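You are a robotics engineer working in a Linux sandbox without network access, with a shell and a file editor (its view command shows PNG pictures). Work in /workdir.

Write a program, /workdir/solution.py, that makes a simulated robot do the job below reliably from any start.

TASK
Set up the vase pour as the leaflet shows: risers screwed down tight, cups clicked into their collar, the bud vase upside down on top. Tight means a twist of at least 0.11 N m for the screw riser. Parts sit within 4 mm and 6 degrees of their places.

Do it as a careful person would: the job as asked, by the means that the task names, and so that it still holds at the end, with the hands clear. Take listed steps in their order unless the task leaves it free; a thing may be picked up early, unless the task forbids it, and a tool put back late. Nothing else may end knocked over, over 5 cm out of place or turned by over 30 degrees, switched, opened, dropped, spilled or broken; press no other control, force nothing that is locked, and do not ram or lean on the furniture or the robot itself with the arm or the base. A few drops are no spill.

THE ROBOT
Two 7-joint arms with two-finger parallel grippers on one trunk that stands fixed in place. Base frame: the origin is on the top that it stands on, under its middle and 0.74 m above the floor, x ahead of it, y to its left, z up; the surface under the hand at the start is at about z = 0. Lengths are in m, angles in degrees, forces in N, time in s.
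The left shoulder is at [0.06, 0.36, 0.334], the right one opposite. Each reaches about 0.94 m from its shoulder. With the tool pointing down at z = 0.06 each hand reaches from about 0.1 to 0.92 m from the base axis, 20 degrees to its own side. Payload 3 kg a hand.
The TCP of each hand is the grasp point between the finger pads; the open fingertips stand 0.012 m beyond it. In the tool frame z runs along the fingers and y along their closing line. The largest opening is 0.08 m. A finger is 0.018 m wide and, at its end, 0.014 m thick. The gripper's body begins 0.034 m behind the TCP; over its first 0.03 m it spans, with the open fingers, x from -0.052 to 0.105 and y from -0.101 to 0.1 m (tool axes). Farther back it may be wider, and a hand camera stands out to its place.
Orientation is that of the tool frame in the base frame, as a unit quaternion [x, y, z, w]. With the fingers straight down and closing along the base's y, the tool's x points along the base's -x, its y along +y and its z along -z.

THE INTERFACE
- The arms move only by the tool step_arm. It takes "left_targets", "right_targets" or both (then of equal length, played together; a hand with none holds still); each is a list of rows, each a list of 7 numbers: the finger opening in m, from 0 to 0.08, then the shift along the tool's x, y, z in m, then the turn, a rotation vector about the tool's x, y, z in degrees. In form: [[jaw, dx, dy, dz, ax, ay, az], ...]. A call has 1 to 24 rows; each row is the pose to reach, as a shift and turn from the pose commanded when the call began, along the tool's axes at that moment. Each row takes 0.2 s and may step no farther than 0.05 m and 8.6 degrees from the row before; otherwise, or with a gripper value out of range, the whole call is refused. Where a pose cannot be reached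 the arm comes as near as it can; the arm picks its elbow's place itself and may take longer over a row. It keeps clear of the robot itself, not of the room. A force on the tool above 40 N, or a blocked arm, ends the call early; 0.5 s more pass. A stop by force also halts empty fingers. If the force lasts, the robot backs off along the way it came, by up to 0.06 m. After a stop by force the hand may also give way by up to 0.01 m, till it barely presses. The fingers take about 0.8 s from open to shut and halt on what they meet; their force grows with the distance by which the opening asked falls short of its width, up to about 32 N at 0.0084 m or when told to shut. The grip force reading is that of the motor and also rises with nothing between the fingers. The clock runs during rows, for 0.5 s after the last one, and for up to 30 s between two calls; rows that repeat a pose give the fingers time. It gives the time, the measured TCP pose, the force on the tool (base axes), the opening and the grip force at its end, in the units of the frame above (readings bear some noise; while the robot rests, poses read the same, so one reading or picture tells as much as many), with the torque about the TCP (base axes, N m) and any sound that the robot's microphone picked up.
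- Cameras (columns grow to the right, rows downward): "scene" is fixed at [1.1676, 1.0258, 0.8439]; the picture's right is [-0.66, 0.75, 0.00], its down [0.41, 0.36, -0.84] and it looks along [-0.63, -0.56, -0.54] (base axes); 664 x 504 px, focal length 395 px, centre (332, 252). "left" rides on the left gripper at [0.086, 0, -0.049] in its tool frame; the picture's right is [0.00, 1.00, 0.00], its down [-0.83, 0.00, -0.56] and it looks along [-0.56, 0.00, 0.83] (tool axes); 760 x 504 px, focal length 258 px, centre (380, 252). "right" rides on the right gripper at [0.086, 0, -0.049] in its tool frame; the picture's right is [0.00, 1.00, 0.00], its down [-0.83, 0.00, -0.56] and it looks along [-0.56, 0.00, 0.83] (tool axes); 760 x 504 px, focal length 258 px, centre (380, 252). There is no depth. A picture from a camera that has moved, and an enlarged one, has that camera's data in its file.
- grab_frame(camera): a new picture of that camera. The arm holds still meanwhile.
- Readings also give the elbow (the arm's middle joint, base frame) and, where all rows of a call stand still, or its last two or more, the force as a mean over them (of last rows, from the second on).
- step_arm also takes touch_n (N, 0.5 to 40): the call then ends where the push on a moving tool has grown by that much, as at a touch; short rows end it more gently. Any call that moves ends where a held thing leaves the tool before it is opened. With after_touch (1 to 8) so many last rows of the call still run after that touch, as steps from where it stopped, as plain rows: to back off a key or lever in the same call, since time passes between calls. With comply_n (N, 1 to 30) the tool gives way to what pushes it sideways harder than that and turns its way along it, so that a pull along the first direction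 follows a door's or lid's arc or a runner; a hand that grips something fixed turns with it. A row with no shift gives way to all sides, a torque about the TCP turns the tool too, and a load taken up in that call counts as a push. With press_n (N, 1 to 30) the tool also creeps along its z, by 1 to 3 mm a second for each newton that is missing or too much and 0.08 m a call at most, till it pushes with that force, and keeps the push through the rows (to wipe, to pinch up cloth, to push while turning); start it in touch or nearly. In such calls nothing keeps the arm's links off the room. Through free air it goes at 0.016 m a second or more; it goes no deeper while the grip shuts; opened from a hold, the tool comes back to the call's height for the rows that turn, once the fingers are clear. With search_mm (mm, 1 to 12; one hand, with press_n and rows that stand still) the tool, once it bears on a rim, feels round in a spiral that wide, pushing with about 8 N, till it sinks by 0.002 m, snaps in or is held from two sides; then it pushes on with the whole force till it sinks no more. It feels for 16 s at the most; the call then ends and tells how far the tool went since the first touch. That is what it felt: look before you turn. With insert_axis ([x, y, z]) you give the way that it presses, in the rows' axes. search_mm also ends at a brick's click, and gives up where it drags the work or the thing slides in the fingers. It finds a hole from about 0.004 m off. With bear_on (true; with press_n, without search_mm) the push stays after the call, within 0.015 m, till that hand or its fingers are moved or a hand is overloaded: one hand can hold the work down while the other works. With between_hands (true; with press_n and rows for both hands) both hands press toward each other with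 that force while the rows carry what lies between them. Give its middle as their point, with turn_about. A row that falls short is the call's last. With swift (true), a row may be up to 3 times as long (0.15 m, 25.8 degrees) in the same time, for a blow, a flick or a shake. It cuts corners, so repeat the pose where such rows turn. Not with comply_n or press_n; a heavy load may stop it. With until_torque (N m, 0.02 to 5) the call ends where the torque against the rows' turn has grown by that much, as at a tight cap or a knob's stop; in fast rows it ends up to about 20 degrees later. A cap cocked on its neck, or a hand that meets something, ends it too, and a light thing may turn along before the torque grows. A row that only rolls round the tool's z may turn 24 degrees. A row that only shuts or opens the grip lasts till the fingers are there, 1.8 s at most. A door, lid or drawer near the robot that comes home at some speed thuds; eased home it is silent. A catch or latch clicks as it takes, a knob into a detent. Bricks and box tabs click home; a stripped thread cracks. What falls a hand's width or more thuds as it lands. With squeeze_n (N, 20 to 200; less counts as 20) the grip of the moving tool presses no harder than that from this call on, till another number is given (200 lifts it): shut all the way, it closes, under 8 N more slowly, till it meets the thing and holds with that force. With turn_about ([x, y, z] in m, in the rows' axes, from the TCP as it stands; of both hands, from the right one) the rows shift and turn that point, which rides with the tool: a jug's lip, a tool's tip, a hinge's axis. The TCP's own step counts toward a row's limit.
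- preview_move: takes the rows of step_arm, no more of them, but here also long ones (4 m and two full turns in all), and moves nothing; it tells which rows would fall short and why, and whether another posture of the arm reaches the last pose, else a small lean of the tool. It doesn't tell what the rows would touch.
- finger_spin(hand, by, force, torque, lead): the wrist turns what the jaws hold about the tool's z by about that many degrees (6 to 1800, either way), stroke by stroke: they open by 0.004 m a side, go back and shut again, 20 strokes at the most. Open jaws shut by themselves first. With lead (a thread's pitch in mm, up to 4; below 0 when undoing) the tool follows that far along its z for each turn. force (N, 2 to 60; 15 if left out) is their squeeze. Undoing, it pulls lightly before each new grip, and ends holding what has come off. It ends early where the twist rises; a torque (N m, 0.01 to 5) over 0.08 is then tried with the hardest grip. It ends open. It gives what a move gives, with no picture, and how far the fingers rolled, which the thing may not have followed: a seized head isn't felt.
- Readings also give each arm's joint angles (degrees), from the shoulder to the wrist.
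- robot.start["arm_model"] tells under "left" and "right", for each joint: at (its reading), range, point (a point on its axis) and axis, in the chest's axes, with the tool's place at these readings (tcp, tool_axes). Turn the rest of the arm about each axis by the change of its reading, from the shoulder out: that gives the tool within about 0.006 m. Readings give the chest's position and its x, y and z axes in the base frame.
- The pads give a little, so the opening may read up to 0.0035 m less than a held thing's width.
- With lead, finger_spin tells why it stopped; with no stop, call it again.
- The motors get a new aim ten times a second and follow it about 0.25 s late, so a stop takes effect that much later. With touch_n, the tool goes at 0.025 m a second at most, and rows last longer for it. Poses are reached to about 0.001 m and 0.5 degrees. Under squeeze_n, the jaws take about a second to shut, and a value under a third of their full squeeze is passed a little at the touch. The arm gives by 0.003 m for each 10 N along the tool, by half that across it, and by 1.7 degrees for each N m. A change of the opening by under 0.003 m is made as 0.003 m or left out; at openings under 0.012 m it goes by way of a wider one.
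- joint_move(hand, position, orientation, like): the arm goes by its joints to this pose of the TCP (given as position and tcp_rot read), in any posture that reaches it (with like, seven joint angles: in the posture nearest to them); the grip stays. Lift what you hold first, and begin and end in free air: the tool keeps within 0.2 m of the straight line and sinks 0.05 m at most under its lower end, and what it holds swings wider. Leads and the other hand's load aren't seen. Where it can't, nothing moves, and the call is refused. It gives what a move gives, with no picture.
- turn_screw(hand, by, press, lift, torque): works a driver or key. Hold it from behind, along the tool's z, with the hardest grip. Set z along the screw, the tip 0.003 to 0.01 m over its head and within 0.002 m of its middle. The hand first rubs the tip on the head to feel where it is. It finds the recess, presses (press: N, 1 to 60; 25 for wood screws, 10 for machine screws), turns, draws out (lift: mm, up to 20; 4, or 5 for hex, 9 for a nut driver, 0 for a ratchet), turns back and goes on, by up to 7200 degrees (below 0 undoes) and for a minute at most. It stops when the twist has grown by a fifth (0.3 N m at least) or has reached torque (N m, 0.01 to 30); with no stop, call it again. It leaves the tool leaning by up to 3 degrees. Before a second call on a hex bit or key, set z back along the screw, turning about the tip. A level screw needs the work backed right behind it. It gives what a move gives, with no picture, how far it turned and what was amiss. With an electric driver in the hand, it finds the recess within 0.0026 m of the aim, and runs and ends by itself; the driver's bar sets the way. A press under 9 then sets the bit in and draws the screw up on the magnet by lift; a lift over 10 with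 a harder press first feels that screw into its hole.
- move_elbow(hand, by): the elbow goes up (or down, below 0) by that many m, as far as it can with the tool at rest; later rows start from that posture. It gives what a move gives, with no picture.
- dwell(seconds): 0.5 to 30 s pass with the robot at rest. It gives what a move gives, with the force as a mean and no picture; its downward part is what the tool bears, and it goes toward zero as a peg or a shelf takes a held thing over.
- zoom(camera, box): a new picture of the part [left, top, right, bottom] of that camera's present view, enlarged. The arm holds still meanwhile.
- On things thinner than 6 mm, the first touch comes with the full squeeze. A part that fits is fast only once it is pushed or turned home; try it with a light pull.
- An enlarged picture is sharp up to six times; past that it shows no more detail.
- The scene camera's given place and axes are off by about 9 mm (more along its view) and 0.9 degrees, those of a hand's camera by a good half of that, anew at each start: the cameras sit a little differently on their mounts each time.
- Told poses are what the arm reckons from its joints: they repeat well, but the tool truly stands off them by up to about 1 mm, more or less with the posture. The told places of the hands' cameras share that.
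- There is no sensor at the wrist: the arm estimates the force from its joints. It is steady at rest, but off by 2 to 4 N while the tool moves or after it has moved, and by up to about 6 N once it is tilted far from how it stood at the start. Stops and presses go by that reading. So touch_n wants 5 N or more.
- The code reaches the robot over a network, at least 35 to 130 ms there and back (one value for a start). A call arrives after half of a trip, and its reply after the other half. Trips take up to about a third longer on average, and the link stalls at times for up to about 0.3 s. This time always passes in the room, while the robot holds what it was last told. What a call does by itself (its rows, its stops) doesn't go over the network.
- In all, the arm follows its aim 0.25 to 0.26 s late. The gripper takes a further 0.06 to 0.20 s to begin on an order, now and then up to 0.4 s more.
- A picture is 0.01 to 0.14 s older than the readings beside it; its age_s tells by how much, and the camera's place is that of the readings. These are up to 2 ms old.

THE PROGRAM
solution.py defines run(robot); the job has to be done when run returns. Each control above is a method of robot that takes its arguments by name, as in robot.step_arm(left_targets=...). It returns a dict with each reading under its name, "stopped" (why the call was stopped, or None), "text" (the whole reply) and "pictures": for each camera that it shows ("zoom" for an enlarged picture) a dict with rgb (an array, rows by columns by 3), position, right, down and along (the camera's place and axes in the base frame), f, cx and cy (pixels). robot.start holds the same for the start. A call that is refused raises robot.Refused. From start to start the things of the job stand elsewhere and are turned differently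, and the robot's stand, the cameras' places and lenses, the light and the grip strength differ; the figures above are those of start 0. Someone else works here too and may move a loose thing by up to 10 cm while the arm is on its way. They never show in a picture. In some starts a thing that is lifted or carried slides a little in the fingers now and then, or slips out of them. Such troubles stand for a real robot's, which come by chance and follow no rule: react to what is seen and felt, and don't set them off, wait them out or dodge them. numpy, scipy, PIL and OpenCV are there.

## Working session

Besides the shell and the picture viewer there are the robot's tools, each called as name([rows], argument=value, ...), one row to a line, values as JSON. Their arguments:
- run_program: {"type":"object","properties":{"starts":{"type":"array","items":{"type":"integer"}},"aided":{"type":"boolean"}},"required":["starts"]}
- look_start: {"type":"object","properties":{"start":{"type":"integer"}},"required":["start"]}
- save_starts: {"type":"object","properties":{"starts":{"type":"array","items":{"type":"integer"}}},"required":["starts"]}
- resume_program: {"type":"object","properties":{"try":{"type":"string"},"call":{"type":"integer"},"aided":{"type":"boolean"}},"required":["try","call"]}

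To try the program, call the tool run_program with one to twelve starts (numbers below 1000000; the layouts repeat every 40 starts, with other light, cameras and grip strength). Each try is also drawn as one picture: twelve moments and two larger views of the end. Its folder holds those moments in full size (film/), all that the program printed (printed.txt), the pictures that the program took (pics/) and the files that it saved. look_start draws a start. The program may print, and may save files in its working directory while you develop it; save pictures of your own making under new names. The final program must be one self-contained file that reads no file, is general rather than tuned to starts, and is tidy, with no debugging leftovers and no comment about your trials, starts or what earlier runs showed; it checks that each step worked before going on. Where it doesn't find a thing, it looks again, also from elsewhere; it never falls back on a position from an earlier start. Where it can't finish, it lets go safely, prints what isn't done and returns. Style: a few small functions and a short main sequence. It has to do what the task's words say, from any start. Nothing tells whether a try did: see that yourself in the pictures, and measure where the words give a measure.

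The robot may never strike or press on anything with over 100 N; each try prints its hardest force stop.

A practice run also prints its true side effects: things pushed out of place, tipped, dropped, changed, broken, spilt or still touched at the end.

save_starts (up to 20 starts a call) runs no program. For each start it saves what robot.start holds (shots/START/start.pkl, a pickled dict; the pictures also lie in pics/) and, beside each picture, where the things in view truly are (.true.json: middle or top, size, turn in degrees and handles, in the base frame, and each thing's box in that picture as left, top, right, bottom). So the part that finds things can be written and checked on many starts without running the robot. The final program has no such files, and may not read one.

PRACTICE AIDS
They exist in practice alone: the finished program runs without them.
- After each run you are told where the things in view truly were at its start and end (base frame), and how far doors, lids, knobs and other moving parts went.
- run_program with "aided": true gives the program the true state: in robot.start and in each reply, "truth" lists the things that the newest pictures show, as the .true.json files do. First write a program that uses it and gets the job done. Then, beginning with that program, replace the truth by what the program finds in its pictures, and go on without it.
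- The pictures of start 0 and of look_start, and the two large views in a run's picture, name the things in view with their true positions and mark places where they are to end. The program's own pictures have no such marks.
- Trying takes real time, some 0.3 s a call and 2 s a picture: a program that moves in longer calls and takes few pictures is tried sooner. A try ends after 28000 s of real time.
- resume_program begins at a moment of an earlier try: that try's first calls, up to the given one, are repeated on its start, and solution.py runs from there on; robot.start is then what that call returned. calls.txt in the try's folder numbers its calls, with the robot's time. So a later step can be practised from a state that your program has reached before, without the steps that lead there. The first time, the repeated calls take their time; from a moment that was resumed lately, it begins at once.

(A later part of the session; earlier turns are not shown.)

View /workdir/m.png

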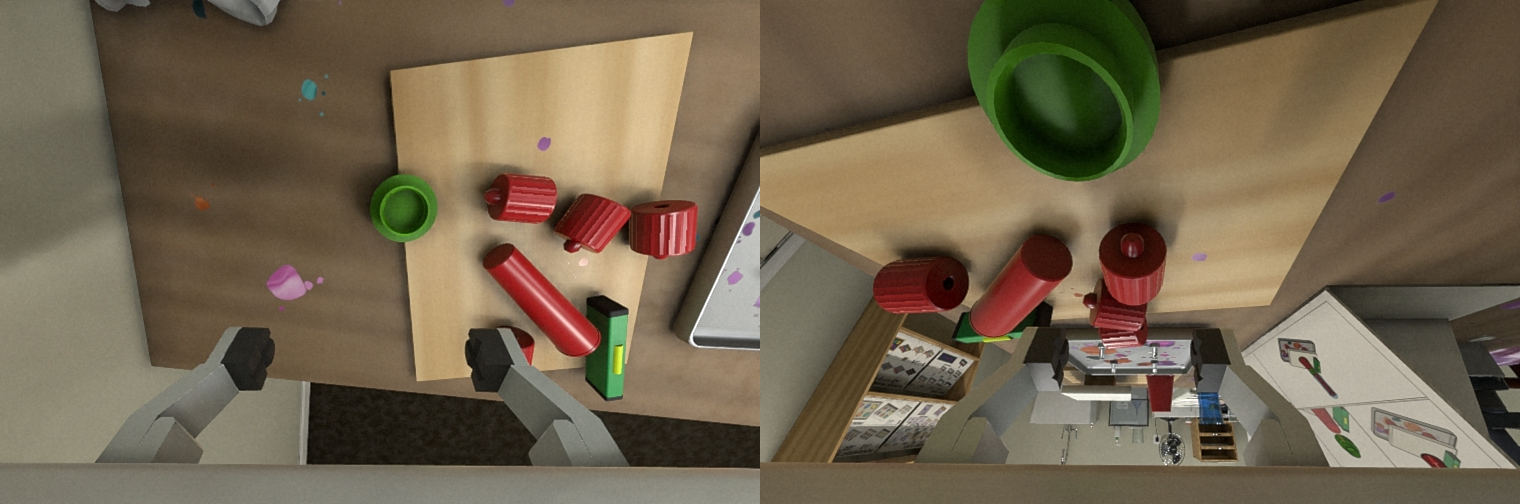

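```bash
cd /workdir && python3 build.py final && wc solution.py && cat src/a_geom.py src/c_shape.py src/d_cam.py && grep -n "open(\|truth\|pickle\|time\.\|print(" solution.py; awk 'length>140' solution.py | wc -l
```

```text
unused: ['run']
 1796 11201 88072 solution.py
"""Builds the pouring rig of the leaflet: risers, canvas, level, wide cup, collar, slim cup, vase."""
from contextlib import suppress
from dataclasses import dataclass, replace
from functools import cached_property
from itertools import product

import cv2
import numpy as np
from scipy.optimize import least_squares
from scipy.spatial.transform import Rotation

X, Y, Z = np.eye(3)
OPEN = 0.08
ANY_MOTION = np.eye(6)
FLAT_MOTION, LEVEL_MOTION = ANY_MOTION[[0, 1, 5]], ANY_MOTION[[0, 1, 2, 5]]


class Trouble(Exception):
    """A step did not work out."""


class Refusal(Trouble):
    """The robot would not take a call."""


class Blocked(Trouble):
    """Something is in the room that a hand needs; that room is given by the points in it."""

    def __init__(self, text, room):
        super().__init__(text)
        self.room = np.reshape(room, (-1, 3))


# ---------------------------------------------------------------- geometry

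def unit(v):
    v = np.asarray(v, float)
    return v / (np.linalg.norm(v, axis=-1, keepdims=True) + 1e-12)


def turn(axis, degrees):
    return Rotation.from_rotvec(unit(axis) * np.radians(degrees)).as_matrix()


def heading(degrees):
    return turn(Z, degrees) @ X


def bearing(v):
    return np.degrees(np.arctan2(v[1], v[0]))


def angle(a, b):
    return np.degrees(np.arccos(np.clip(unit(a) @ unit(b), -1, 1)))


def flat_gap(a, b):
    return np.linalg.norm((a - b)[:2])


def wrap(degrees, period=360):
    return (degrees + period / 2) % period - period / 2


def axes(z, x=None):
    """A rotation whose z axis is z and whose x axis is as near to x as can be."""
    z = unit(z)
    x = np.eye(3)[np.argmin(np.abs(z))] if x is None else x
    x = unit(x - z * (x @ z))
    return np.column_stack([x, np.cross(z, x), z])


def pose(p=(0, 0, 0), rot=np.eye(3)):
    T = np.eye(4)
    T[:3, :3], T[:3, 3] = rot, p
    return T


FLIP = pose(rot=turn(X, 180))


def shifted(T, by):
    return pose(T[:3, 3] + by, T[:3, :3])


def apply(T, points):
    return np.asarray(points) @ T[:3, :3].T + T[:3, 3]


def inverse(T):
    return pose(-T[:3, :3].T @ T[:3, 3], T[:3, :3].T)


def nudge(v):
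    """The small motion given by three shifts and a rotation vector."""
    return pose(v[:3], Rotation.from_rotvec(v[3:6]).as_matrix())


def downward(yaw, pitch=0):
    """Fingers down; at yaw 0 the camera looks ahead, and pitch swings it back."""
    return turn(Z, yaw) @ turn(Y, pitch) @ np.diag([-1.0, 1.0, -1.0])


def raised(T, level):
    return shifted(T, Z * max(level - T[2, 3], 0))


def line(A, B, step, degrees):
    """Evenly spaced poses from A (left out) to B."""
    shift = B[:3, 3] - A[:3, 3]
    spin = Rotation.from_matrix(A[:3, :3].T @ B[:3, :3]).as_rotvec()
    n = max(1, int(np.ceil(max(np.linalg.norm(shift) / step, np.degrees(np.linalg.norm(spin)) / degrees))))
    return [pose(A[:3, 3] + shift * t, A[:3, :3] @ Rotation.from_rotvec(spin * t).as_matrix())
            for t in np.arange(1, n + 1) / n]


def arch(A, B, level, step, degrees):
    """Poses from A (left out) up to level, across and down to B."""
    stops = [A, raised(A, level), raised(B, level), B]
    return np.array([T for a, b in zip(stops, stops[1:]) if np.any(a != b) for T in line(a, b, step, degrees)] or [B])


# ---------------------------------------------------------------- shapes

CORNERS = np.array([[x, y, z] for x in (-1, 1) for y in (-1, 1) for z in (-1, 1)], float)


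def lathed(*profile):
    """The sections of a round thing, from (height, radius) pairs in mm."""
    return np.array([[z, 0, 0, r, 0] for z, r in profile]) / 1000


def slab(length, width, height, radius=0, top=None, lean=0):
    """The sections of a boxy thing, in mm; top is its length and width up there, lean the top's shift along y."""
    return np.array([[z, x / 2 - radius, y / 2 - radius, radius, shift]
                     for z, (x, y), shift in ((0, (length, width), 0), (height, top or (length, width), lean))]) / 1000


class Kind:
    """A shape as a stack of tapering pieces along z, with its origin at half height."""

    def __init__(self, name, paint, sections):
        self.name, self.paint, self.height, self.round = name, paint, sections[-1, 0], not sections[0, 1]
        sections = sections - [self.height / 2, 0, 0, 0, 0]
        self.pieces = [(low, high) for low, high in zip(sections, sections[1:]) if high[0] > low[0]]
        around = np.array([heading(a) for a in np.arange(11.25, 360, 22.5)])
        square = np.clip(around * 1.7, -1, 1)
        self.skin = np.vstack([square * [x, y, 0] + r * around + [0, shift, z] for low, high in self.pieces
                               for z, x, y, r, shift in np.linspace(low, high, 2 + int((high[0] - low[0]) / 0.02))])
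        self.reach = np.linalg.norm(self.skin, axis=1).max()
        self.half = np.abs(sections[:, [1, 2, 0]]).max(0) + sections[:, 3].max() * (X + Y)

    def distance(self, p):
        """Signed distance of points, given in the thing's own frame, from its surface."""
        best = np.inf
        for low, high in self.pieces:
            share = np.clip((p[..., 2] - low[0]) / (high[0] - low[0]), 0, 1)
            x, y, r, shift = (low[k] + share * (high[k] - low[k]) if high[k] != low[k] else low[k] for k in (1, 2, 3, 4))
            side = corner_distance(np.abs(p[..., 0]) - x, np.abs(p[..., 1] - shift) - y) - r
            best = np.minimum(best, corner_distance(side, np.maximum(low[0] - p[..., 2], p[..., 2] - high[0])))
        return best


def corner_distance(a, b):
    return np.sqrt(np.maximum(a, 0) ** 2 + np.maximum(b, 0) ** 2) + np.minimum(np.maximum(a, b), 0)


@dataclass(eq=False)
class Thing:
    kind: Kind
    T: np.ndarray

    @property
    def middle(self):
        return self.T[:3, 3]

    @property
    def axis(self):
        return self.T[:3, 2]

    @property
    def skin(self):
        return apply(self.T, self.kind.skin)

    def distance(self, points):
        return self.kind.distance(apply(inverse(self.T), points))


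def cuboid(middle, size, frame=np.eye(4)):
    """A plain obstacle, given in m."""
    return Thing(Kind("obstacle", None, slab(*np.multiply(size, 1000))), frame @ pose(middle))


def post(foot, radius, height, frame=np.eye(4)):
    kind = Kind("obstacle", None, lathed((0, radius * 1000), (height * 1000, radius * 1000)))
    return Thing(kind, frame @ pose(foot + Z * height / 2))


# Each part is described the way up in which it is built in.
RISER = Kind("riser", "red", lathed((0, 17.9), (35, 17.9), (35, 5.8), (45, 4.5)))
SLIM = Kind("slim cup", "red", lathed((0, 15.7), (4, 14.7), (115, 18.4)))
WIDE = Kind("wide cup", "red", lathed((0, 35), (2, 35), (2, 33.2), (66, 21.8), (75, 21.6)))
COLLAR = Kind("collar", "green", lathed((0, 27.5), (14, 27.5), (14, 20.3), (25, 20.3)))
VASE = Kind("vase", "blue", lathed((0, 28.8), (34, 24.2), (104, 25.2)))
LEVEL = Kind("level", "level", slab(97, 15.6, 27))
CANVAS = Kind("canvas", "white", slab(150, 100, 17, top=(202, 151.5)))  # Only its top face shows white.
PAN = Kind("pan", "grey", slab(234, 179, 20, 17, top=(273, 218)))
BOARD = Kind("board", "board", slab(290, 220, 9))
LEAFLET = Kind("leaflet", "grey", slab(423, 193, 265, top=(423, 10), lean=-52))
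STUDS = np.array([[x, y, 0] for x in (-0.0635, 0.0635) for y in (-0.038, 0.038)])
STUD_TIP, FINGERTIP = 0.028, 0.012


def finger_boxes(jaw):
    """Middles and half sizes of the boxes that hold the fingers, in the tool frame."""
    links = [(0.007, 0.003, 0.007, 0.009), (0.012, -0.012, 0.007, 0.007), (0.017, -0.022, 0.008, 0.006),
             (0.019, -0.034, 0.009, 0.008)]
    return [(np.array([0, side * (jaw / 2 + y), z]), np.array([0.0095, dy, dz]))
            for side in (-1, 1) for y, z, dy, dz in links]


# ---------------------------------------------------------------- cameras

MOUNT = pose([0.086, 0, -0.049], axes([-0.5625, 0, 0.8269], Y))
DESK_COLOUR = np.array([132, 110, 87])


def paint_masks(rgb):
    """Which pixels of a white-balanced picture show which paint; gleams and stains within a patch belong to it."""
    image = np.log(cv2.GaussianBlur(rgb.astype(np.float32), (0, 0), 0.7) + 6)
    warm, yellow, light = image[..., 0] - image[..., 1], image[..., 1] - image[..., 2], image[..., 1] - np.log(116)
    green, blue = (warm < -0.06) & (yellow > 0.12), (warm < -0.07) & (yellow < 0.12)
    wood = (np.abs(warm - 0.22) < 0.14) & (yellow > 0.12) & (light > -0.9)
    usual = cv2.blur((light + yellow) * wood, (251, 251)) / (cv2.blur(wood * 1.0, (251, 251)) + 1e-6)
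    glass = (warm < np.where(light < -0.1, 0.08, -0.05)) & (yellow < 0.35) & (light > -1.1)
    glass &= cv2.blur(blue * 1.0, (61, 61)) > 0.02
    brightest = cv2.dilate(light, np.ones((11, 11)))
    pink = warm - 1.5 * np.abs(yellow) > 0.14
    masks = {"red": (warm > 0.45) | pink, "green": green, "blue": blue | glass, "teal": warm < -0.08,
             "level": green | ((light < -0.55) & (warm + yellow < 0.3)), "grey": warm + yellow < 0.22,
             "white": (warm + yellow < 0.22) & (light > np.maximum(brightest - 0.13, 0.25)),
             "wood": wood, "board": wood & (light + yellow > usual + 0.1),
             "yellow": (np.abs(warm) < 0.15) & (yellow > 0.6) & (light > 0)}
    for paint, mask in masks.items():
        _, labels, stats, _ = cv2.connectedComponentsWithStats((~mask).astype(np.uint8), connectivity=4)
        holes = stats[:, cv2.CC_STAT_AREA] < {"grey": 8000, "wood": 300}.get(paint, 1200)
        masks[paint] = (mask | holes[labels]).astype(np.uint8)
    return masks


@dataclass
class View:
    """A picture with its camera: told is the reported pose, fix corrects the mount and gain the colours."""
    rgb: np.ndarray
    told: np.ndarray
    f: float
    middle: np.ndarray
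    jaw: float
    fix: np.ndarray
    gain: np.ndarray

    @classmethod
    def of(cls, picture, jaw, fix, gain):
        rot = Rotation.from_matrix(np.transpose([picture[k] for k in ("right", "down", "along")])).as_matrix()
        middle = np.array([picture["cx"], picture["cy"]]) - 0.5
        return cls(np.asarray(picture["rgb"], np.uint8), pose(picture["position"], rot), picture["f"], middle, jaw, fix, gain)

    @cached_property
    def T(self):
        return self.told @ self.fix

    @property
    def eye(self):
        return self.T[:3, 3]

    @cached_property
    def masks(self):
        return paint_masks(self.rgb * self.gain)

    @cached_property
    def coloured(self):
        return self.masks["red"] | self.masks["green"] | self.masks["blue"]

    @cached_property
    def clear(self):
        """Mask of the pixels that the camera's own hand does not hide."""
        mask = np.ones(self.rgb.shape[:2], np.uint8)
        tool = self.told @ inverse(MOUNT)
        for middle, half in [*finger_boxes(self.jaw), ([0, 0, -0.055], [0.024, 0.1, 0.018])]:
            corners = apply(tool, middle + CORNERS * (np.array(half) + 0.0012))
            cv2.fillConvexPoly(mask, cv2.convexHull(self.project(corners).astype(np.int32)), 0)
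        return mask

    def project(self, points):
        local = apply(inverse(self.T), points)
        return np.clip(self.middle + self.f * local[..., :2] / np.maximum(local[..., 2:], 1e-3), -5000, 5000)

    def rays(self, pixels):
        flat = (np.asarray(pixels, float) - self.middle) / self.f
        return unit(np.concatenate([flat, np.ones_like(flat[..., :1])], -1) @ self.T[:3, :3].T)

    def sample(self, image, points):
        """What an image of this view holds at a grid or a list of points in the room; 0 outside the picture."""
        pixels = self.project(points).astype(np.float32)
        values = cv2.remap(image, pixels.reshape(-1, *pixels.shape[-2:]), None, cv2.INTER_LINEAR)
        return values.reshape(pixels.shape[:-1] + image.shape[2:])


def eye_pose(eye, yaw, pitch):
    """The tool pose that puts the hand's camera at eye."""
    rot = downward(yaw, pitch)
    return pose(eye - rot @ MOUNT[:3, 3], rot)


def floor_grid(x_range, y_range, z, pitch):
    x, y = np.meshgrid(np.arange(*x_range, pitch), np.arange(*y_range, pitch), indexing="ij")
    return np.stack([x, y, np.full_like(x, z)], -1)


def track_marks(views, reach):
    """Follows paint marks near the middle of the table through the views: pixels, NaN where unseen."""
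    pitch, half = 0.0008, 11
    grid = floor_grid((0.25, 0.8), (-0.45, 0.45), 0.006, pitch)
    maps, valid = [], []
    for view in views:
        lab = view.sample(cv2.cvtColor(view.rgb.astype(np.float32) / 255, cv2.COLOR_RGB2LAB), grid)
        maps.append(lab * np.float32([0.3, 1, 1]))
        valid.append(cv2.erode(view.sample(view.clear, grid), np.ones((2 * half + 1,) * 2)))
    edge = half + reach + 1
    tracks = []
    for first in range(0, len(views), 2):
        inner = np.pad(valid[first][edge:-edge, edge:-edge], edge)
        marks = cv2.goodFeaturesToTrack(maps[first][..., 1] - 0.5 * maps[first][..., 2], 100, 0.003, 9, mask=inner, blockSize=9)
        for col, row in marks[:, 0].astype(int):
            patch = maps[first][row - half:row + half + 1, col - half:col + half + 1]
            track = np.full((len(views), 2), np.nan)
            for k, view in enumerate(views):
                match = cv2.matchTemplate(maps[k][row - edge:row + edge + 1, col - edge:col + edge + 1], patch, cv2.TM_CCOEFF_NORMED)
                i, j = np.array(np.unravel_index(match[1:-1, 1:-1].argmax(), (2 * reach + 1,) * 2)) + 1
                if match[i, j] > 0.85 and valid[k][row + i - reach - 1, col + j - reach - 1]:
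                    di, dj = vertex(*match[i - 1:i + 2, j]), vertex(*match[i, j - 1:j + 2])
                    track[k] = view.project(grid[row, col] + pitch * np.array([i + di - reach - 1, j + dj - reach - 1, 0]))
            if np.isfinite(track[:, 0]).sum() >= 4:
                tracks.append(track)
    return np.array(tracks)


def vertex(before, peak, after):
    """Where the parabola through three even samples has its top."""
    return np.clip(0.5 * (after - before) / np.maximum(2 * peak - before - after, 1e-9), -1, 1)


def ray_misses(views, tracks):
    """By how far each ray misses the point where the rays of its track meet best."""
    seen = np.isfinite(tracks[..., 0])
    rays = np.stack([view.rays(np.nan_to_num(tracks[:, k])) for k, view in enumerate(views)], 1)
    eyes = np.array([view.eye for view in views])
    across = (np.eye(3) - rays[..., None] * rays[..., None, :]) * seen[..., None, None]
    points = np.linalg.solve(across.sum(1), np.einsum("tvij,vj->ti", across, eyes)[..., None])[..., 0]
    return np.einsum("tvij,tvj->tvi", across, points[:, None] - eyes), points


def calibrate(views):
    """The correction of a hand camera's mount under which its views agree, and the gain that evens out its colours."""
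    v = np.zeros(6)
    for reach in (22, 6):
        tracks = track_marks([replace(view, fix=nudge(v)) for view in views], reach)
        if len(tracks) < 12:
            raise Trouble("too few marks on the table to calibrate a hand camera")

        def misses(v):
            return ray_misses([replace(view, fix=nudge(v)) for view in views], tracks)[0]

        for limit in (0.002, 0.0008, 0.0006):
            v = least_squares(lambda v: np.r_[misses(v).ravel(), v * 0.005], v, loss="cauchy", f_scale=limit / 2).x
            worst = np.linalg.norm(misses(v), axis=2).max(1)
            tracks = tracks[worst <= max(2 * limit, np.median(worst))]
    grid = floor_grid((0.35, 0.7), (-0.5, 0.5), 0, 0.01)
    desk = np.vstack([view.sample(view.rgb, grid)[view.sample(view.clear, grid) > 0] for view in views])
    return nudge(v), DESK_COLOUR / np.median(desk, 0)


124:    """One arm's kinematics, for a batch of postures at a time."""
1130:            print("Looking again:", trouble)
1790:                print("Setback:", trouble)
1796:        print("Not done:", ", ".join(kind.name for kind in left_to_do(scene)))
0
```

```bash
cd /workdir && rm -rf /tmp/src_v33 && cp -r src /tmp/src_v33 && cp solution.py /tmp/solution_v33.py && md5sum solution.py
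```

```text
d00c882d3cc67801dd8bab8dee115c97  solution.py
```

run_program(starts=[20,21,22,23,24,25,26,27,28,29,30,31], aided=false)

```text
start 20: the program ran to its end; ended at 1439 s after 495 calls; force stops 0; side effects: none; picture: runs/033_start20/film.png
truly, at the start (base frame, m): drip pan middle [0.541, 0.01, 0.014], turned 92.0 degrees; white canvas middle [0.592, 0.322, 0.045], turned 94.0 degrees; pocket level middle [0.681, -0.241, 0.022], turned -173.0 degrees; wide cup middle [0.441, 0.222, 0.047], turned 99.0 degrees; bud vase middle [0.332, 0.347, 0.052], turned 78.0 degrees; screw riser middle [0.607, -0.383, 0.026], turned 89.0 degrees; screw riser middle [0.573, -0.266, 0.026], turned 63.0 degrees; screw riser middle [0.615, -0.177, 0.026], turned 104.0 degrees; screw riser middle [0.508, -0.232, 0.026], turned 118.0 degrees; cup collar middle [0.494, -0.363, 0.022], turned 59.0 degrees; slim cup middle [0.45, -0.24, 0.067], turned 90.0 degrees; parts board middle [0.53, -0.28, 0.005], turned 90.0 degrees; parts board middle [0.542, 0.318, 0.025], turned 94.0 degrees; paint-stained t-shirt middle [0.29, -0.535, 0.054], its own corners (two of the hem, then the upper outer ends) [[0.269, -0.629, 0.002], [0.273, -0.592, 0.001], [0.368, -0.634, 0.021], [0.306, -0.63, 0.002]], the middle of its top edge [0.289, -0.486, 0.099], 12% lying open; leaflet middle [0.186, 0.038, 0.133], turned 88.0 degrees
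truly, at the end (base frame, m): drip pan middle [0.538, 0.007, 0.014], turned 90.0 degrees; white canvas middle [0.539, 0.006, 0.057], turned 91.0 degrees; pocket level middle [0.539, -0.073, 0.079], turned -180.0 degrees; wide cup middle [0.538, 0.006, 0.102], turned 98.0 degrees; bud vase middle [0.538, 0.007, 0.214], turned 72.0 degrees; screw riser middle [0.576, -0.057, 0.035], turned 88.0 degrees; screw riser middle [0.576, 0.071, 0.035], turned 61.0 degrees; screw riser middle [0.499, -0.057, 0.035], turned 17.0 degrees; screw riser middle [0.499, 0.071, 0.035], turned 121.0 degrees; cup collar middle [0.538, 0.006, 0.142], turned 74.0 degrees; slim cup middle [0.538, 0.006, 0.201], turned 89.0 degrees; paint-stained t-shirt middle [0.29, -0.535, 0.054], its own corners (two of the hem, then the upper outer ends) [[0.269, -0.629, 0.002], [0.273, -0.592, 0.001], [0.368, -0.634, 0.021], [0.306, -0.63, 0.002]], the middle of its top edge [0.289, -0.486, 0.099], 12% lying open; parts board middle [0.542, 0.318, 0.025], turned 94.0 degrees; parts board middle [0.53, -0.28, 0.005], turned 90.0 degrees

start 21: the program ran to its end; ended at 1618 s after 616 calls; force stops 1, the hardest at 40 N; side effects: none; picture: runs/033_start21/film.png
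truly, at the start (base frame, m): drip pan middle [0.492, 0.037, 0.014], turned 90.0 degrees; white canvas middle [0.58, 0.3, 0.045], turned 90.0 degrees; pocket level middle [0.56, -0.233, 0.023], turned -30.0 degrees; wide cup middle [0.395, 0.227, 0.047], turned -5.0 degrees; bud vase middle [0.305, 0.364, 0.052], turned -106.0 degrees; screw riser middle [0.655, -0.401, 0.026], turned -53.0 degrees; screw riser middle [0.632, -0.302, 0.032], turned 98.0 degrees; screw riser middle [0.461, -0.204, 0.021], turned -180.0 degrees; screw riser middle [0.568, -0.32, 0.026], turned -146.0 degrees; cup collar middle [0.654, -0.193, 0.018], turned -55.0 degrees; slim cup middle [0.451, -0.276, 0.026], turned -89.0 degrees; parts board middle [0.524, -0.323, 0.005], turned 98.0 degrees; parts board middle [0.53, 0.3, 0.025], turned 90.0 degrees; paint-stained t-shirt middle [0.29, -0.535, 0.054], its own corners (two of the hem, then the upper outer ends) [[0.269, -0.629, 0.002], [0.273, -0.592, 0.001], [0.368, -0.634, 0.021], [0.306, -0.63, 0.002]], the middle of its top edge [0.289, -0.486, 0.099], 12% lying open
truly, at the end (base frame, m): drip pan middle [0.49, 0.032, 0.014], turned 89.0 degrees; white canvas middle [0.491, 0.033, 0.057], turned 89.0 degrees; pocket level middle [0.491, -0.047, 0.079], turned -1.0 degrees; wide cup middle [0.49, 0.032, 0.102], turned -4.0 degrees; bud vase middle [0.491, 0.033, 0.214], turned -92.0 degrees; screw riser middle [0.528, -0.032, 0.035], turned 2.0 degrees; screw riser middle [0.451, -0.031, 0.035], turned -134.0 degrees; screw riser middle [0.53, 0.096, 0.035], turned -132.0 degrees; cup collar middle [0.49, 0.032, 0.142], turned -60.0 degrees; slim cup middle [0.49, 0.032, 0.201], turned -151.0 degrees; parts board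 middle [0.524, -0.323, 0.005], turned 98.0 degrees; paint-stained t-shirt middle [0.29, -0.535, 0.054], its own corners (two of the hem, then the upper outer ends) [[0.269, -0.629, 0.002], [0.273, -0.592, 0.001], [0.368, -0.634, 0.021], [0.306, -0.63, 0.002]], the middle of its top edge [0.289, -0.486, 0.099], 12% lying open; parts board middle [0.53, 0.3, 0.025], turned 90.0 degrees
Setback: the wide cup is in the way
Setback: the left hand was held up

start 22: the program ran to its end; ended at 1692 s after 616 calls; force stops 0; side effects: none; picture: runs/033_start22/film.png
truly, at the start (base frame, m): drip pan middle [0.512, 0.027, 0.014], turned -177.0 degrees; white canvas middle [0.552, 0.288, 0.045], turned 89.0 degrees; pocket level middle [0.644, -0.32, 0.023], turned 45.0 degrees; wide cup middle [0.406, 0.236, 0.047], turned 89.0 degrees; bud vase middle [0.399, 0.436, 0.052], turned -108.0 degrees; screw riser middle [0.552, -0.331, 0.026], turned -100.0 degrees; screw riser middle [0.503, -0.296, 0.026], turned -105.0 degrees; screw riser middle [0.542, -0.246, 0.026], turned -171.0 degrees; screw riser middle [0.676, -0.168, 0.017], turned 121.0 degrees; cup collar middle [0.487, -0.398, 0.022], turned -16.0 degrees; slim cup middle [0.466, -0.217, 0.026], turned 120.0 degrees; parts board middle [0.527, -0.313, 0.005], turned 81.0 degrees; parts board middle [0.502, 0.289, 0.025], turned 89.0 degrees; paint-stained t-shirt middle [0.29, -0.535, 0.054], its own corners (two of the hem, then the upper outer ends) [[0.269, -0.629, 0.002], [0.273, -0.592, 0.001], [0.368, -0.633, 0.021], [0.306, -0.63, 0.002]], the middle of its top edge [0.289, -0.486, 0.099], 12% lying open
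truly, at the end (base frame, m): drip pan middle [0.497, 0.022, 0.014], turned -180.0 degrees; white canvas middle [0.497, 0.022, 0.057], turned 0.0 degrees; pocket level middle [0.577, 0.023, 0.079], turned 91.0 degrees; wide cup middle [0.496, 0.023, 0.102], turned 89.0 degrees; bud vase middle [0.498, 0.023, 0.214], turned -180.0 degrees; screw riser middle [0.433, -0.017, 0.035], turned -147.0 degrees; screw riser middle [0.433, 0.06, 0.035], turned -145.0 degrees; screw riser middle [0.561, -0.016, 0.035], turned 89.0 degrees; screw riser middle [0.561, 0.061, 0.035], turned 88.0 degrees; cup collar middle [0.496, 0.023, 0.142], turned -1.0 degrees; slim cup middle [0.496, 0.023, 0.201], turned -165.0 degrees; paint-stained t-shirt middle [0.29, -0.535, 0.054], its own corners (two of the hem, then the upper outer ends) [[0.269, -0.629, 0.002], [0.273, -0.592, 0.001], [0.368, -0.633, 0.021], [0.306, -0.63, 0.002]], the middle of its top edge [0.289, -0.486, 0.099], 12% lying open; parts board middle [0.502, 0.289, 0.025], turned 89.0 degrees; parts board middle [0.527, -0.313, 0.005], turned 81.0 degrees
Setback: the riser is no longer in the fingers
Setback: no room to carry the canvas
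Setback: the vase has slid in the fingers

start 23: the program ran to its end; ended at 1556 s after 567 calls; force stops 0; side effects: none; picture: runs/033_start23/film.png
truly, at the start (base frame, m): drip pan middle [0.566, 0.068, 0.014], turned 92.0 degrees; white canvas middle [0.63, 0.35, 0.045], turned 90.0 degrees; pocket level middle [0.565, -0.138, 0.023], turned 83.0 degrees; wide cup middle [0.485, 0.295, 0.047], turned 90.0 degrees; bud vase middle [0.379, 0.369, 0.052], turned -155.0 degrees; screw riser middle [0.747, -0.388, 0.017], turned -47.0 degrees; screw riser middle [0.734, -0.218, 0.026], turned 59.0 degrees; screw riser middle [0.606, -0.294, 0.026], turned 163.0 degrees; screw riser middle [0.728, -0.282, 0.026], turned -35.0 degrees; cup collar middle [0.53, -0.291, 0.022], turned -133.0 degrees; slim cup middle [0.629, -0.146, 0.026], turned -170.0 degrees; parts board middle [0.58, 0.35, 0.025], turned 90.0 degrees; parts board middle [0.592, -0.225, 0.005], turned 87.0 degrees; paint-stained t-shirt middle [0.34, -0.485, 0.054], its own corners (two of the hem, then the upper outer ends) [[0.319, -0.579, 0.002], [0.323, -0.542, 0.001], [0.418, -0.583, 0.021], [0.356, -0.58, 0.002]], the middle of its top edge [0.339, -0.436, 0.099], 12% lying open; leaflet middle [0.259, -0.014, 0.133], turned 107.0 degrees
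truly, at the end (base frame, m): drip pan middle [0.564, 0.065, 0.014], turned 90.0 degrees; white canvas middle [0.565, 0.066, 0.057], turned 90.0 degrees; pocket level middle [0.565, -0.013, 0.079], turned 0.0 degrees; wide cup middle [0.564, 0.066, 0.102], turned 89.0 degrees; bud vase middle [0.566, 0.067, 0.214], turned -40.0 degrees; screw riser middle [0.602, 0.001, 0.035], turned -121.0 degrees; screw riser middle [0.525, 0.001, 0.035], turned -176.0 degrees; cup collar middle [0.564, 0.066, 0.142], turned -133.0 degrees; slim cup middle [0.564, 0.066, 0.201], turned -165.0 degrees; paint-stained t-shirt middle [0.34, -0.485, 0.054], its own corners (two of the hem, then the upper outer ends) [[0.319, -0.579, 0.002], [0.323, -0.542, 0.001], [0.418, -0.583, 0.021], [0.356, -0.58, 0.002]], the middle of its top edge [0.339, -0.436, 0.099], 12% lying open; parts board middle [0.58, 0.35, 0.025], turned 90.0 degrees; parts board middle [0.592, -0.225, 0.005], turned 87.0 degrees
Setback: no room to carry the canvas
Setback: the wide cup has moved

start 24: the program ran to its end; ended at 1771 s after 687 calls; force stops 0; side effects: none; picture: runs/033_start24/film.png
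truly, at the start (base frame, m): drip pan middle [0.56, -0.04, 0.014], turned 90.0 degrees; white canvas middle [0.649, 0.279, 0.045], turned 80.0 degrees; pocket level middle [0.695, -0.32, 0.023], turned -139.0 degrees; wide cup middle [0.475, 0.219, 0.047], turned -171.0 degrees; bud vase middle [0.373, 0.294, 0.052], turned -84.0 degrees; screw riser middle [0.695, -0.23, 0.026], turned -36.0 degrees; screw riser middle [0.555, -0.202, 0.021], turned -158.0 degrees; screw riser middle [0.616, -0.368, 0.026], turned 135.0 degrees; screw riser middle [0.586, -0.307, 0.026], turned 55.0 degrees; cup collar middle [0.509, -0.408, 0.022], turned -107.0 degrees; slim cup middle [0.491, -0.322, 0.026], turned 93.0 degrees; parts board middle [0.58, -0.33, 0.005], turned 90.0 degrees; parts board middle [0.6, 0.288, 0.025], turned 80.0 degrees; leaflet middle [0.247, -0.03, 0.133], turned 104.0 degrees; paint-stained t-shirt middle [0.34, -0.585, 0.054], its own corners (two of the hem, then the upper outer ends) [[0.319, -0.679, 0.002], [0.323, -0.642, 0.001], [0.418, -0.684, 0.021], [0.356, -0.68, 0.002]], the middle of its top edge [0.339, -0.536, 0.099], 12% lying open
truly, at the end (base frame, m): drip pan middle [0.556, -0.041, 0.014], turned 87.0 degrees; white canvas middle [0.556, -0.04, 0.057], turned 88.0 degrees; pocket level middle [0.553, -0.121, 0.079], turned 177.0 degrees; wide cup middle [0.557, -0.04, 0.102], turned 174.0 degrees; bud vase middle [0.556, -0.04, 0.214], turned -127.0 degrees; screw riser middle [0.515, -0.103, 0.035], turned -17.0 degrees; screw riser middle [0.592, -0.107, 0.035], turned -129.0 degrees; screw riser middle [0.598, 0.021, 0.035], turned -134.0 degrees; screw riser middle [0.521, 0.025, 0.035], turned 36.0 degrees; cup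 collar middle [0.557, -0.04, 0.142], turned -111.0 degrees; slim cup middle [0.557, -0.04, 0.201], turned -179.0 degrees; paint-stained t-shirt middle [0.34, -0.585, 0.054], its own corners (two of the hem, then the upper outer ends) [[0.319, -0.679, 0.002], [0.323, -0.642, 0.001], [0.418, -0.684, 0.021], [0.356, -0.68, 0.002]], the middle of its top edge [0.339, -0.536, 0.099], 12% lying open; parts board middle [0.58, -0.33, 0.005], turned 90.0 degrees; parts board middle [0.6, 0.288, 0.025], turned 80.0 degrees
Setback: no room to handle the riser
Setback: the riser is no longer in the fingers
Setback: no room to handle the riser
Setback: the right hand was held up
Setback: the riser has moved
Setback: the riser did not find its seat

start 25: the program ran to its end; ended at 1684 s after 644 calls; force stops 0; side effects: none; picture: runs/033_start25/film.png
truly, at the start (base frame, m): drip pan middle [0.532, -0.034, 0.014], turned 100.0 degrees; white canvas middle [0.641, 0.278, 0.045], turned 90.0 degrees; pocket level middle [0.507, -0.238, 0.023], turned -26.0 degrees; wide cup middle [0.372, 0.255, 0.038], turned -54.0 degrees; bud vase middle [0.473, 0.364, 0.061], turned 99.0 degrees; screw riser middle [0.624, -0.379, 0.026], turned 58.0 degrees; screw riser middle [0.738, -0.309, 0.017], turned 177.0 degrees; screw riser middle [0.518, -0.31, 0.026], turned 154.0 degrees; screw riser middle [0.672, -0.211, 0.017], turned 137.0 degrees; cup collar middle [0.539, -0.391, 0.022], turned 83.0 degrees; slim cup middle [0.634, -0.281, 0.026], turned 64.0 degrees; parts board middle [0.574, -0.344, 0.005], turned 86.0 degrees; parts board middle [0.591, 0.277, 0.025], turned 90.0 degrees; leaflet middle [0.254, -0.063, 0.133], turned 83.0 degrees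; paint-stained t-shirt middle [0.34, -0.585, 0.054], its own corners (two of the hem, then the upper outer ends) [[0.319, -0.679, 0.002], [0.323, -0.642, 0.001], [0.418, -0.683, 0.021], [0.356, -0.68, 0.002]], the middle of its top edge [0.339, -0.536, 0.099], 12% lying open
truly, at the end (base frame, m): drip pan middle [0.532, -0.036, 0.014], turned 98.0 degrees; white canvas middle [0.533, -0.035, 0.057], turned 98.0 degrees; pocket level middle [0.545, -0.113, 0.079], turned 8.0 degrees; wide cup middle [0.532, -0.034, 0.102], turned -56.0 degrees; bud vase middle [0.533, -0.035, 0.214], turned -90.0 degrees; screw riser middle [0.485, 0.022, 0.035], turned -156.0 degrees; screw riser middle [0.561, 0.033, 0.035], turned -149.0 degrees; screw riser middle [0.578, -0.094, 0.035], turned 131.0 degrees; cup collar middle [0.532, -0.034, 0.142], turned 98.0 degrees; slim cup middle [0.532, -0.034, 0.201], turned -179.0 degrees; leaflet middle [0.254, -0.063, 0.133], turned 83.0 degrees; paint-stained t-shirt middle [0.34, -0.585, 0.054], its own corners (two of the hem, then the upper outer ends) [[0.319, -0.679, 0.002], [0.323, -0.642, 0.001], [0.418, -0.683, 0.021], [0.356, -0.68, 0.002]], the middle of its top edge [0.339, -0.536, 0.099], 12% lying open; parts board middle [0.574, -0.344, 0.005], turned 86.0 degrees
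Setback: the riser has slid in the fingers
Setback: the vase has slid in the fingers
Setback: no room for the hand at the vase's place
Setback: no room for the hand at the vase's place
Setback: no room for the hand at the vase's place
Setback: no room for the hand at the vase's place
Setback: joint_move was refused: it found no way there; nothing moved
Setback: the left hand was held up
Looking again: the left hand was held up
Looking again: the left hand was held up
Looking again: the left hand was held up
Setback: the left hand was held up
Looking again: the left hand was held up
Looking again: the left hand was held up
Looking again: the left hand was held up
Setback: the left hand was held up
Not done: vase

start 26: the program ran to its end; ended at 1730 s after 687 calls; force stops 0; side effects: none; picture: runs/033_start26/film.png
truly, at the start (base frame, m): drip pan middle [0.603, -0.002, 0.014], turned -179.0 degrees; white canvas middle [0.648, 0.241, 0.045], turned 87.0 degrees; pocket level middle [0.711, -0.254, 0.023], turned -150.0 degrees; wide cup middle [0.374, 0.233, 0.038], turned -173.0 degrees; bud vase middle [0.445, 0.445, 0.028], turned -174.0 degrees; screw riser middle [0.711, -0.381, 0.026], turned -67.0 degrees; screw riser middle [0.501, -0.211, 0.026], turned -92.0 degrees; screw riser middle [0.549, -0.303, 0.026], turned -93.0 degrees; screw riser middle [0.561, -0.251, 0.026], turned -72.0 degrees; cup collar middle [0.601, -0.369, 0.022], turned 177.0 degrees; slim cup middle [0.503, -0.266, 0.067], turned 85.0 degrees; parts board middle [0.579, -0.314, 0.005], turned 85.0 degrees; parts board middle [0.598, 0.244, 0.025], turned 87.0 degrees; paint-stained t-shirt middle [0.34, -0.585, 0.054], its own corners (two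 of the hem, then the upper outer ends) [[0.319, -0.679, 0.002], [0.323, -0.642, 0.001], [0.418, -0.684, 0.021], [0.356, -0.68, 0.002]], the middle of its top edge [0.339, -0.536, 0.099], 12% lying open
truly, at the end (base frame, m): drip pan middle [0.597, -0.006, 0.014], turned 178.0 degrees; white canvas middle [0.598, -0.005, 0.057], turned 178.0 degrees; pocket level middle [0.678, -0.009, 0.079], turned -93.0 degrees; wide cup middle [0.596, -0.005, 0.102], turned -173.0 degrees; bud vase middle [0.597, -0.006, 0.214], turned 90.0 degrees; screw riser middle [0.66, -0.047, 0.035], turned 37.0 degrees; screw riser middle [0.532, -0.041, 0.035], turned 7.0 degrees; cup collar middle [0.596, -0.005, 0.142], turned -168.0 degrees; slim cup middle [0.596, -0.005, 0.201], turned 130.0 degrees; paint-stained t-shirt middle [0.34, -0.585, 0.054], its own corners (two of the hem, then the upper outer ends) [[0.319, -0.679, 0.002], [0.323, -0.642, 0.001], [0.418, -0.684, 0.021], [0.356, -0.68, 0.002]], the middle of its top edge [0.339, -0.536, 0.099], 12% lying open; parts board middle [0.579, -0.314, 0.005], turned 85.0 degrees; parts board middle [0.598, 0.244, 0.025], turned 87.0 degrees
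Setback: the riser has slid in the fingers
Setback: no room to handle the riser
Setback: no room to handle the riser
Setback: no room to handle the riser

start 27: the program ran to its end; ended at 1638 s after 598 calls; force stops 0; side effects: none; picture: runs/033_start27/film.png
truly, at the start (base frame, m): drip pan middle [0.516, 0.067, 0.014], turned 88.0 degrees; white canvas middle [0.609, 0.371, 0.045], turned 92.0 degrees; pocket level middle [0.44, -0.134, 0.023], turned -153.0 degrees; wide cup middle [0.336, 0.339, 0.038], turned -160.0 degrees; bud vase middle [0.436, 0.457, 0.061], turned 25.0 degrees; screw riser middle [0.609, -0.238, 0.026], turned 172.0 degrees; screw riser middle [0.598, -0.155, 0.026], turned 21.0 degrees; screw riser middle [0.628, -0.314, 0.026], turned 57.0 degrees; screw riser middle [0.54, -0.145, 0.026], turned -169.0 degrees; cup collar middle [0.498, -0.298, 0.022], turned 24.0 degrees; slim cup middle [0.451, -0.201, 0.067], turned 93.0 degrees; parts board middle [0.559, 0.369, 0.025], turned 92.0 degrees; parts board middle [0.533, -0.237, 0.005], turned 93.0 degrees
truly, at the end (base frame, m): drip pan middle [0.516, 0.056, 0.014], turned 87.0 degrees; white canvas middle [0.517, 0.057, 0.057], turned 88.0 degrees; pocket level middle [0.513, -0.022, 0.079], turned 178.0 degrees; wide cup middle [0.516, 0.057, 0.102], turned -116.0 degrees; bud vase middle [0.517, 0.057, 0.214], turned 159.0 degrees; screw riser middle [0.474, -0.006, 0.035], turned -5.0 degrees; screw riser middle [0.558, 0.118, 0.035], turned -165.0 degrees; screw riser middle [0.551, -0.01, 0.035], turned 90.0 degrees; screw riser middle [0.481, 0.122, 0.035], turned -119.0 degrees; cup collar middle [0.516, 0.057, 0.142], turned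 36.0 degrees; slim cup middle [0.516, 0.057, 0.201], turned 93.0 degrees; paint-stained t-shirt middle [0.29, -0.485, 0.054], its own corners (two of the hem, then the upper outer ends) [[0.269, -0.579, 0.002], [0.273, -0.542, 0.001], [0.368, -0.584, 0.021], [0.306, -0.58, 0.002]], the middle of its top edge [0.289, -0.436, 0.099], 12% lying open; parts board middle [0.559, 0.369, 0.025], turned 92.0 degrees; parts board middle [0.533, -0.237, 0.005], turned 93.0 degrees
Setback: the riser has moved
Setback: the riser has slid in the fingers
Setback: the riser is no longer in the fingers
Setback: the right hand was held up
Setback: the collar is no longer in the fingers

start 28: the program ran to its end; ended at 2120 s after 987 calls; force stops 0; side effects: none; picture: runs/033_start28/film.png
truly, at the start (base frame, m): drip pan middle [0.649, 0.025, 0.014], turned -89.0 degrees; white canvas middle [0.638, 0.311, 0.045], turned 91.0 degrees; pocket level middle [0.51, -0.236, 0.023], turned 4.0 degrees; wide cup middle [0.376, 0.381, 0.038], turned -39.0 degrees; bud vase middle [0.492, 0.354, 0.061], turned 91.0 degrees; screw riser middle [0.721, -0.25, 0.026], turned 149.0 degrees; screw riser middle [0.616, -0.38, 0.026], turned -108.0 degrees; screw riser middle [0.495, -0.285, 0.026], turned 18.0 degrees; screw riser middle [0.595, -0.295, 0.026], turned 175.0 degrees; cup collar middle [0.529, -0.365, 0.022], turned 170.0 degrees; slim cup middle [0.626, -0.134, 0.017], turned -83.0 degrees; parts board middle [0.582, -0.292, 0.005], turned 92.0 degrees; paint-stained t-shirt middle [0.34, -0.535, 0.054], its own corners (two of the hem, then the upper outer ends) [[0.319, -0.629, 0.002], [0.323, -0.592, 0.001], [0.418, -0.633, 0.021],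 [0.356, -0.63, 0.002]], the middle of its top edge [0.339, -0.486, 0.099], 12% lying open; parts board middle [0.588, 0.311, 0.025], turned 91.0 degrees; leaflet middle [0.256, -0.092, 0.133], turned 84.0 degrees
truly, at the end (base frame, m): drip pan middle [0.642, 0.024, 0.014], turned -90.0 degrees; white canvas middle [0.643, 0.025, 0.057], turned 91.0 degrees; pocket level middle [0.641, 0.106, 0.079], turned 0.0 degrees; wide cup middle [0.643, 0.024, 0.102], turned -38.0 degrees; bud vase middle [0.492, 0.354, 0.061], turned 91.0 degrees; screw riser middle [0.603, 0.088, 0.035], turned -164.0 degrees; screw riser middle [0.604, -0.04, 0.035], turned -151.0 degrees; screw riser middle [0.681, -0.04, 0.035], turned -2.0 degrees; cup collar middle [0.643, 0.024, 0.142], turned -175.0 degrees; slim cup middle [0.626, -0.135, 0.017], turned -84.0 degrees; paint-stained t-shirt middle [0.34, -0.535, 0.054], its own corners (two of the hem, then the upper outer ends) [[0.319, -0.629, 0.002], [0.323, -0.592, 0.001], [0.418, -0.633, 0.021], [0.356, -0.63, 0.002]], the middle of its top edge [0.339, -0.486, 0.099], 12% lying open; parts board middle [0.588, 0.311, 0.025], turned 91.0 degrees; parts board middle [0.582, -0.292, 0.005], turned 92.0 degrees
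Setback: no room to handle the slim cup
Setback: nothing can be moved out of the way
Setback: no room to handle the slim cup
Setback: nothing can be moved out of the way
Setback: no room to handle the slim cup
Setback: nothing can be moved out of the way
Setback: no room to handle the slim cup
Setback: nothing can be moved out of the way
Setback: no room to handle the slim cup
Setback: nothing can be moved out of the way
Setback: no room to handle the slim cup
Setback: nothing can be moved out of the way
Setback: no room to handle the slim cup
Setback: nothing can be moved out of the way
Setback: no room to handle the slim cup
Setback: nothing can be moved out of the way
Setback: no room to handle the slim cup
Setback: nothing can be moved out of the way
Setback: no room to handle the slim cup
Setback: nothing can be moved out of the way
Setback: no room to handle the slim cup
Setback: nothing can be moved out of the way
Setback: no room to handle the slim cup
Setback: nothing can be moved out of the way
Setback: no room to handle the slim cup
Setback: nothing can be moved out of the way
Setback: no room to handle the slim cup
Setback: nothing can be moved out of the way
Setback: no room to handle the slim cup
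Setback: nothing can be moved out of the way
Setback: no room over the level
Setback: the level has moved
Setback: no room over the level
Not done: level, slim cup, vase

start 29: the program ran to its end; ended at 1583 s after 580 calls; force stops 0; side effects: none; picture: runs/033_start29/film.png
truly, at the start (base frame, m): drip pan middle [0.438, 0.022, 0.014], turned 95.0 degrees; white canvas middle [0.529, 0.329, 0.045], turned 96.0 degrees; pocket level middle [0.519, -0.182, 0.023], turned 154.0 degrees; wide cup middle [0.38, 0.269, 0.047], turned 119.0 degrees; bud vase middle [0.325, 0.412, 0.061], turned -26.0 degrees; screw riser middle [0.526, -0.278, 0.026], turned -163.0 degrees; screw riser middle [0.602, -0.362, 0.026], turned 141.0 degrees; screw riser middle [0.613, -0.264, 0.026], turned -34.0 degrees; screw riser middle [0.616, -0.08, 0.017], turned -175.0 degrees; cup collar middle [0.416, -0.349, 0.022], turned 92.0 degrees; slim cup middle [0.411, -0.222, 0.026], turned 44.0 degrees; parts board middle [0.488, -0.286, 0.005], turned 92.0 degrees; parts board middle [0.479, 0.324, 0.025], turned 96.0 degrees
truly, at the end (base frame, m): drip pan middle [0.438, 0.016, 0.014], turned 93.0 degrees; white canvas middle [0.438, 0.017, 0.057], turned 93.0 degrees; pocket level middle [0.443, -0.063, 0.079], turned -177.0 degrees; wide cup middle [0.439, 0.017, 0.102], turned 135.0 degrees; bud vase middle [0.438, 0.016, 0.214], turned -154.0 degrees; screw riser middle [0.397, 0.078, 0.035], turned 161.0 degrees; screw riser middle [0.403, -0.05, 0.035], turned 14.0 degrees; screw riser middle [0.474, 0.082, 0.035], turned -150.0 degrees; screw riser middle [0.48, -0.046, 0.035], turned -91.0 degrees; cup collar middle [0.439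, 0.017, 0.142], turned 107.0 degrees; slim cup middle [0.439, 0.017, 0.201], turned 180.0 degrees; paint-stained t-shirt middle [0.24, -0.535, 0.054], its own corners (two of the hem, then the upper outer ends) [[0.219, -0.629, 0.002], [0.223, -0.592, 0.001], [0.318, -0.634, 0.021], [0.256, -0.63, 0.002]], the middle of its top edge [0.239, -0.486, 0.099], 12% lying open; parts board middle [0.479, 0.324, 0.025], turned 96.0 degrees; parts board middle [0.488, -0.286, 0.005], turned 92.0 degrees
Setback: the riser has moved
Setback: no room to carry the canvas

start 30: the program ran to its end; ended at 1653 s after 597 calls; force stops 0; side effects: none; picture: runs/033_start30/film.png
truly, at the start (base frame, m): drip pan middle [0.598, 0.077, 0.014], turned -6.0 degrees; white canvas middle [0.665, 0.376, 0.045], turned 88.0 degrees; pocket level middle [0.654, -0.106, 0.021], turned -48.0 degrees; wide cup middle [0.495, 0.308, 0.047], turned -114.0 degrees; bud vase middle [0.393, 0.41, 0.052], turned 98.0 degrees; screw riser middle [0.681, -0.223, 0.026], turned -46.0 degrees; screw riser middle [0.527, -0.233, 0.026], turned 54.0 degrees; screw riser middle [0.582, -0.279, 0.026], turned -167.0 degrees; screw riser middle [0.627, -0.336, 0.026], turned -87.0 degrees; cup collar middle [0.493, -0.33, 0.022], turned -154.0 degrees; slim cup middle [0.581, -0.142, 0.026], turned -2.0 degrees; parts board middle [0.58, -0.23, 0.005], turned 90.0 degrees; parts board middle [0.615, 0.377, 0.025], turned 88.0 degrees; paint-stained t-shirt middle [0.34, -0.485, 0.054], its own corners (two of the hem, then the upper outer ends) [[0.319, -0.579, 0.002], [0.323, -0.542, 0.001], [0.418, -0.583, 0.021], [0.356, -0.58, 0.002]], the middle of its top edge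 [0.339, -0.436, 0.099], 12% lying open; leaflet middle [0.255, 0.031, 0.133], turned 88.0 degrees
truly, at the end (base frame, m): drip pan middle [0.593, 0.075, 0.014], turned -10.0 degrees; white canvas middle [0.594, 0.074, 0.057], turned 170.0 degrees; pocket level middle [0.514, 0.088, 0.079], turned -100.0 degrees; wide cup middle [0.592, 0.076, 0.102], turned -147.0 degrees; bud vase middle [0.594, 0.075, 0.214], turned 78.0 degrees; screw riser middle [0.523, 0.048, 0.035], turned -169.0 degrees; screw riser middle [0.536, 0.124, 0.035], turned 14.0 degrees; screw riser middle [0.662, 0.103, 0.035], turned -149.0 degrees; screw riser middle [0.649, 0.027, 0.035], turned -137.0 degrees; cup collar middle [0.592, 0.076, 0.142], turned -123.0 degrees; slim cup middle [0.592, 0.076, 0.201], turned 59.0 degrees; paint-stained t-shirt middle [0.34, -0.485, 0.054], its own corners (two of the hem, then the upper outer ends) [[0.319, -0.579, 0.002], [0.323, -0.542, 0.001], [0.418, -0.583, 0.021], [0.356, -0.58, 0.002]], the middle of its top edge [0.339, -0.436, 0.099], 12% lying open; parts board middle [0.615, 0.377, 0.025], turned 88.0 degrees; parts board middle [0.58, -0.23, 0.005], turned 90.0 degrees
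Setback: no room to carry the canvas

start 31: the program ran to its end; ended at 1566 s after 547 calls; force stops 0; side effects: none; picture: runs/033_start31/film.png
truly, at the start (base frame, m): drip pan middle [0.54, 0.004, 0.014], turned 174.0 degrees; white canvas middle [0.589, 0.334, 0.045], turned 102.0 degrees; pocket level middle [0.552, -0.371, 0.023], turned 142.0 degrees; wide cup middle [0.391, 0.266, 0.045], turned -172.0 degrees; bud vase middle [0.298, 0.35, 0.028], turned -78.0 degrees; screw riser middle [0.649, -0.385, 0.026], turned -159.0 degrees; screw riser middle [0.664, -0.293, 0.026], turned 99.0 degrees; screw riser middle [0.484, -0.279, 0.026], turned 138.0 degrees; screw riser middle [0.557, -0.249, 0.026], turned 178.0 degrees; cup collar middle [0.455, -0.401, 0.019], turned -77.0 degrees; slim cup middle [0.459, -0.172, 0.026], turned -113.0 degrees; parts board middle [0.53, -0.28, 0.005], turned 90.0 degrees; parts board middle [0.54, 0.323, 0.025], turned 102.0 degrees; paint-stained t-shirt middle [0.29, -0.535, 0.054], its own corners (two of the hem, then the upper outer ends) [[0.269, -0.629, 0.002], [0.273, -0.592, 0.001], [0.368, -0.633, 0.021], [0.306, -0.63, 0.002]], the middle of its top edge [0.289, -0.486, 0.099], 12% lying open
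truly, at the end (base frame, m): drip pan middle [0.537, 0.0, 0.014], turned 172.0 degrees; white canvas middle [0.537, 0.001, 0.057], turned 172.0 degrees; pocket level middle [0.617, -0.008, 0.079], turned -99.0 degrees; wide cup middle [0.536, 0.0, 0.102], turned -125.0 degrees; bud vase middle [0.536, 0.0, 0.214], turned 165.0 degrees; screw riser middle [0.595, -0.047, 0.035], turned 179.0 degrees; screw riser middle [0.468, -0.029, 0.035], turned -118.0 degrees; cup collar middle [0.536, 0.0, 0.142], turned -14.0 degrees; slim cup middle [0.536, 0.0, 0.201], turned -150.0 degrees; paint-stained t-shirt middle [0.29, -0.535, 0.054], its own corners (two of the hem, then the upper outer ends) [[0.269, -0.629, 0.002], [0.273, -0.592, 0.001], [0.368, -0.633, 0.021], [0.306, -0.63, 0.002]], the middle of its top edge [0.289, -0.486, 0.099], 12% lying open; parts board middle [0.54, 0.323, 0.025], turned 102.0 degrees; parts board middle [0.53, -0.28, 0.005], turned 90.0 degrees
```

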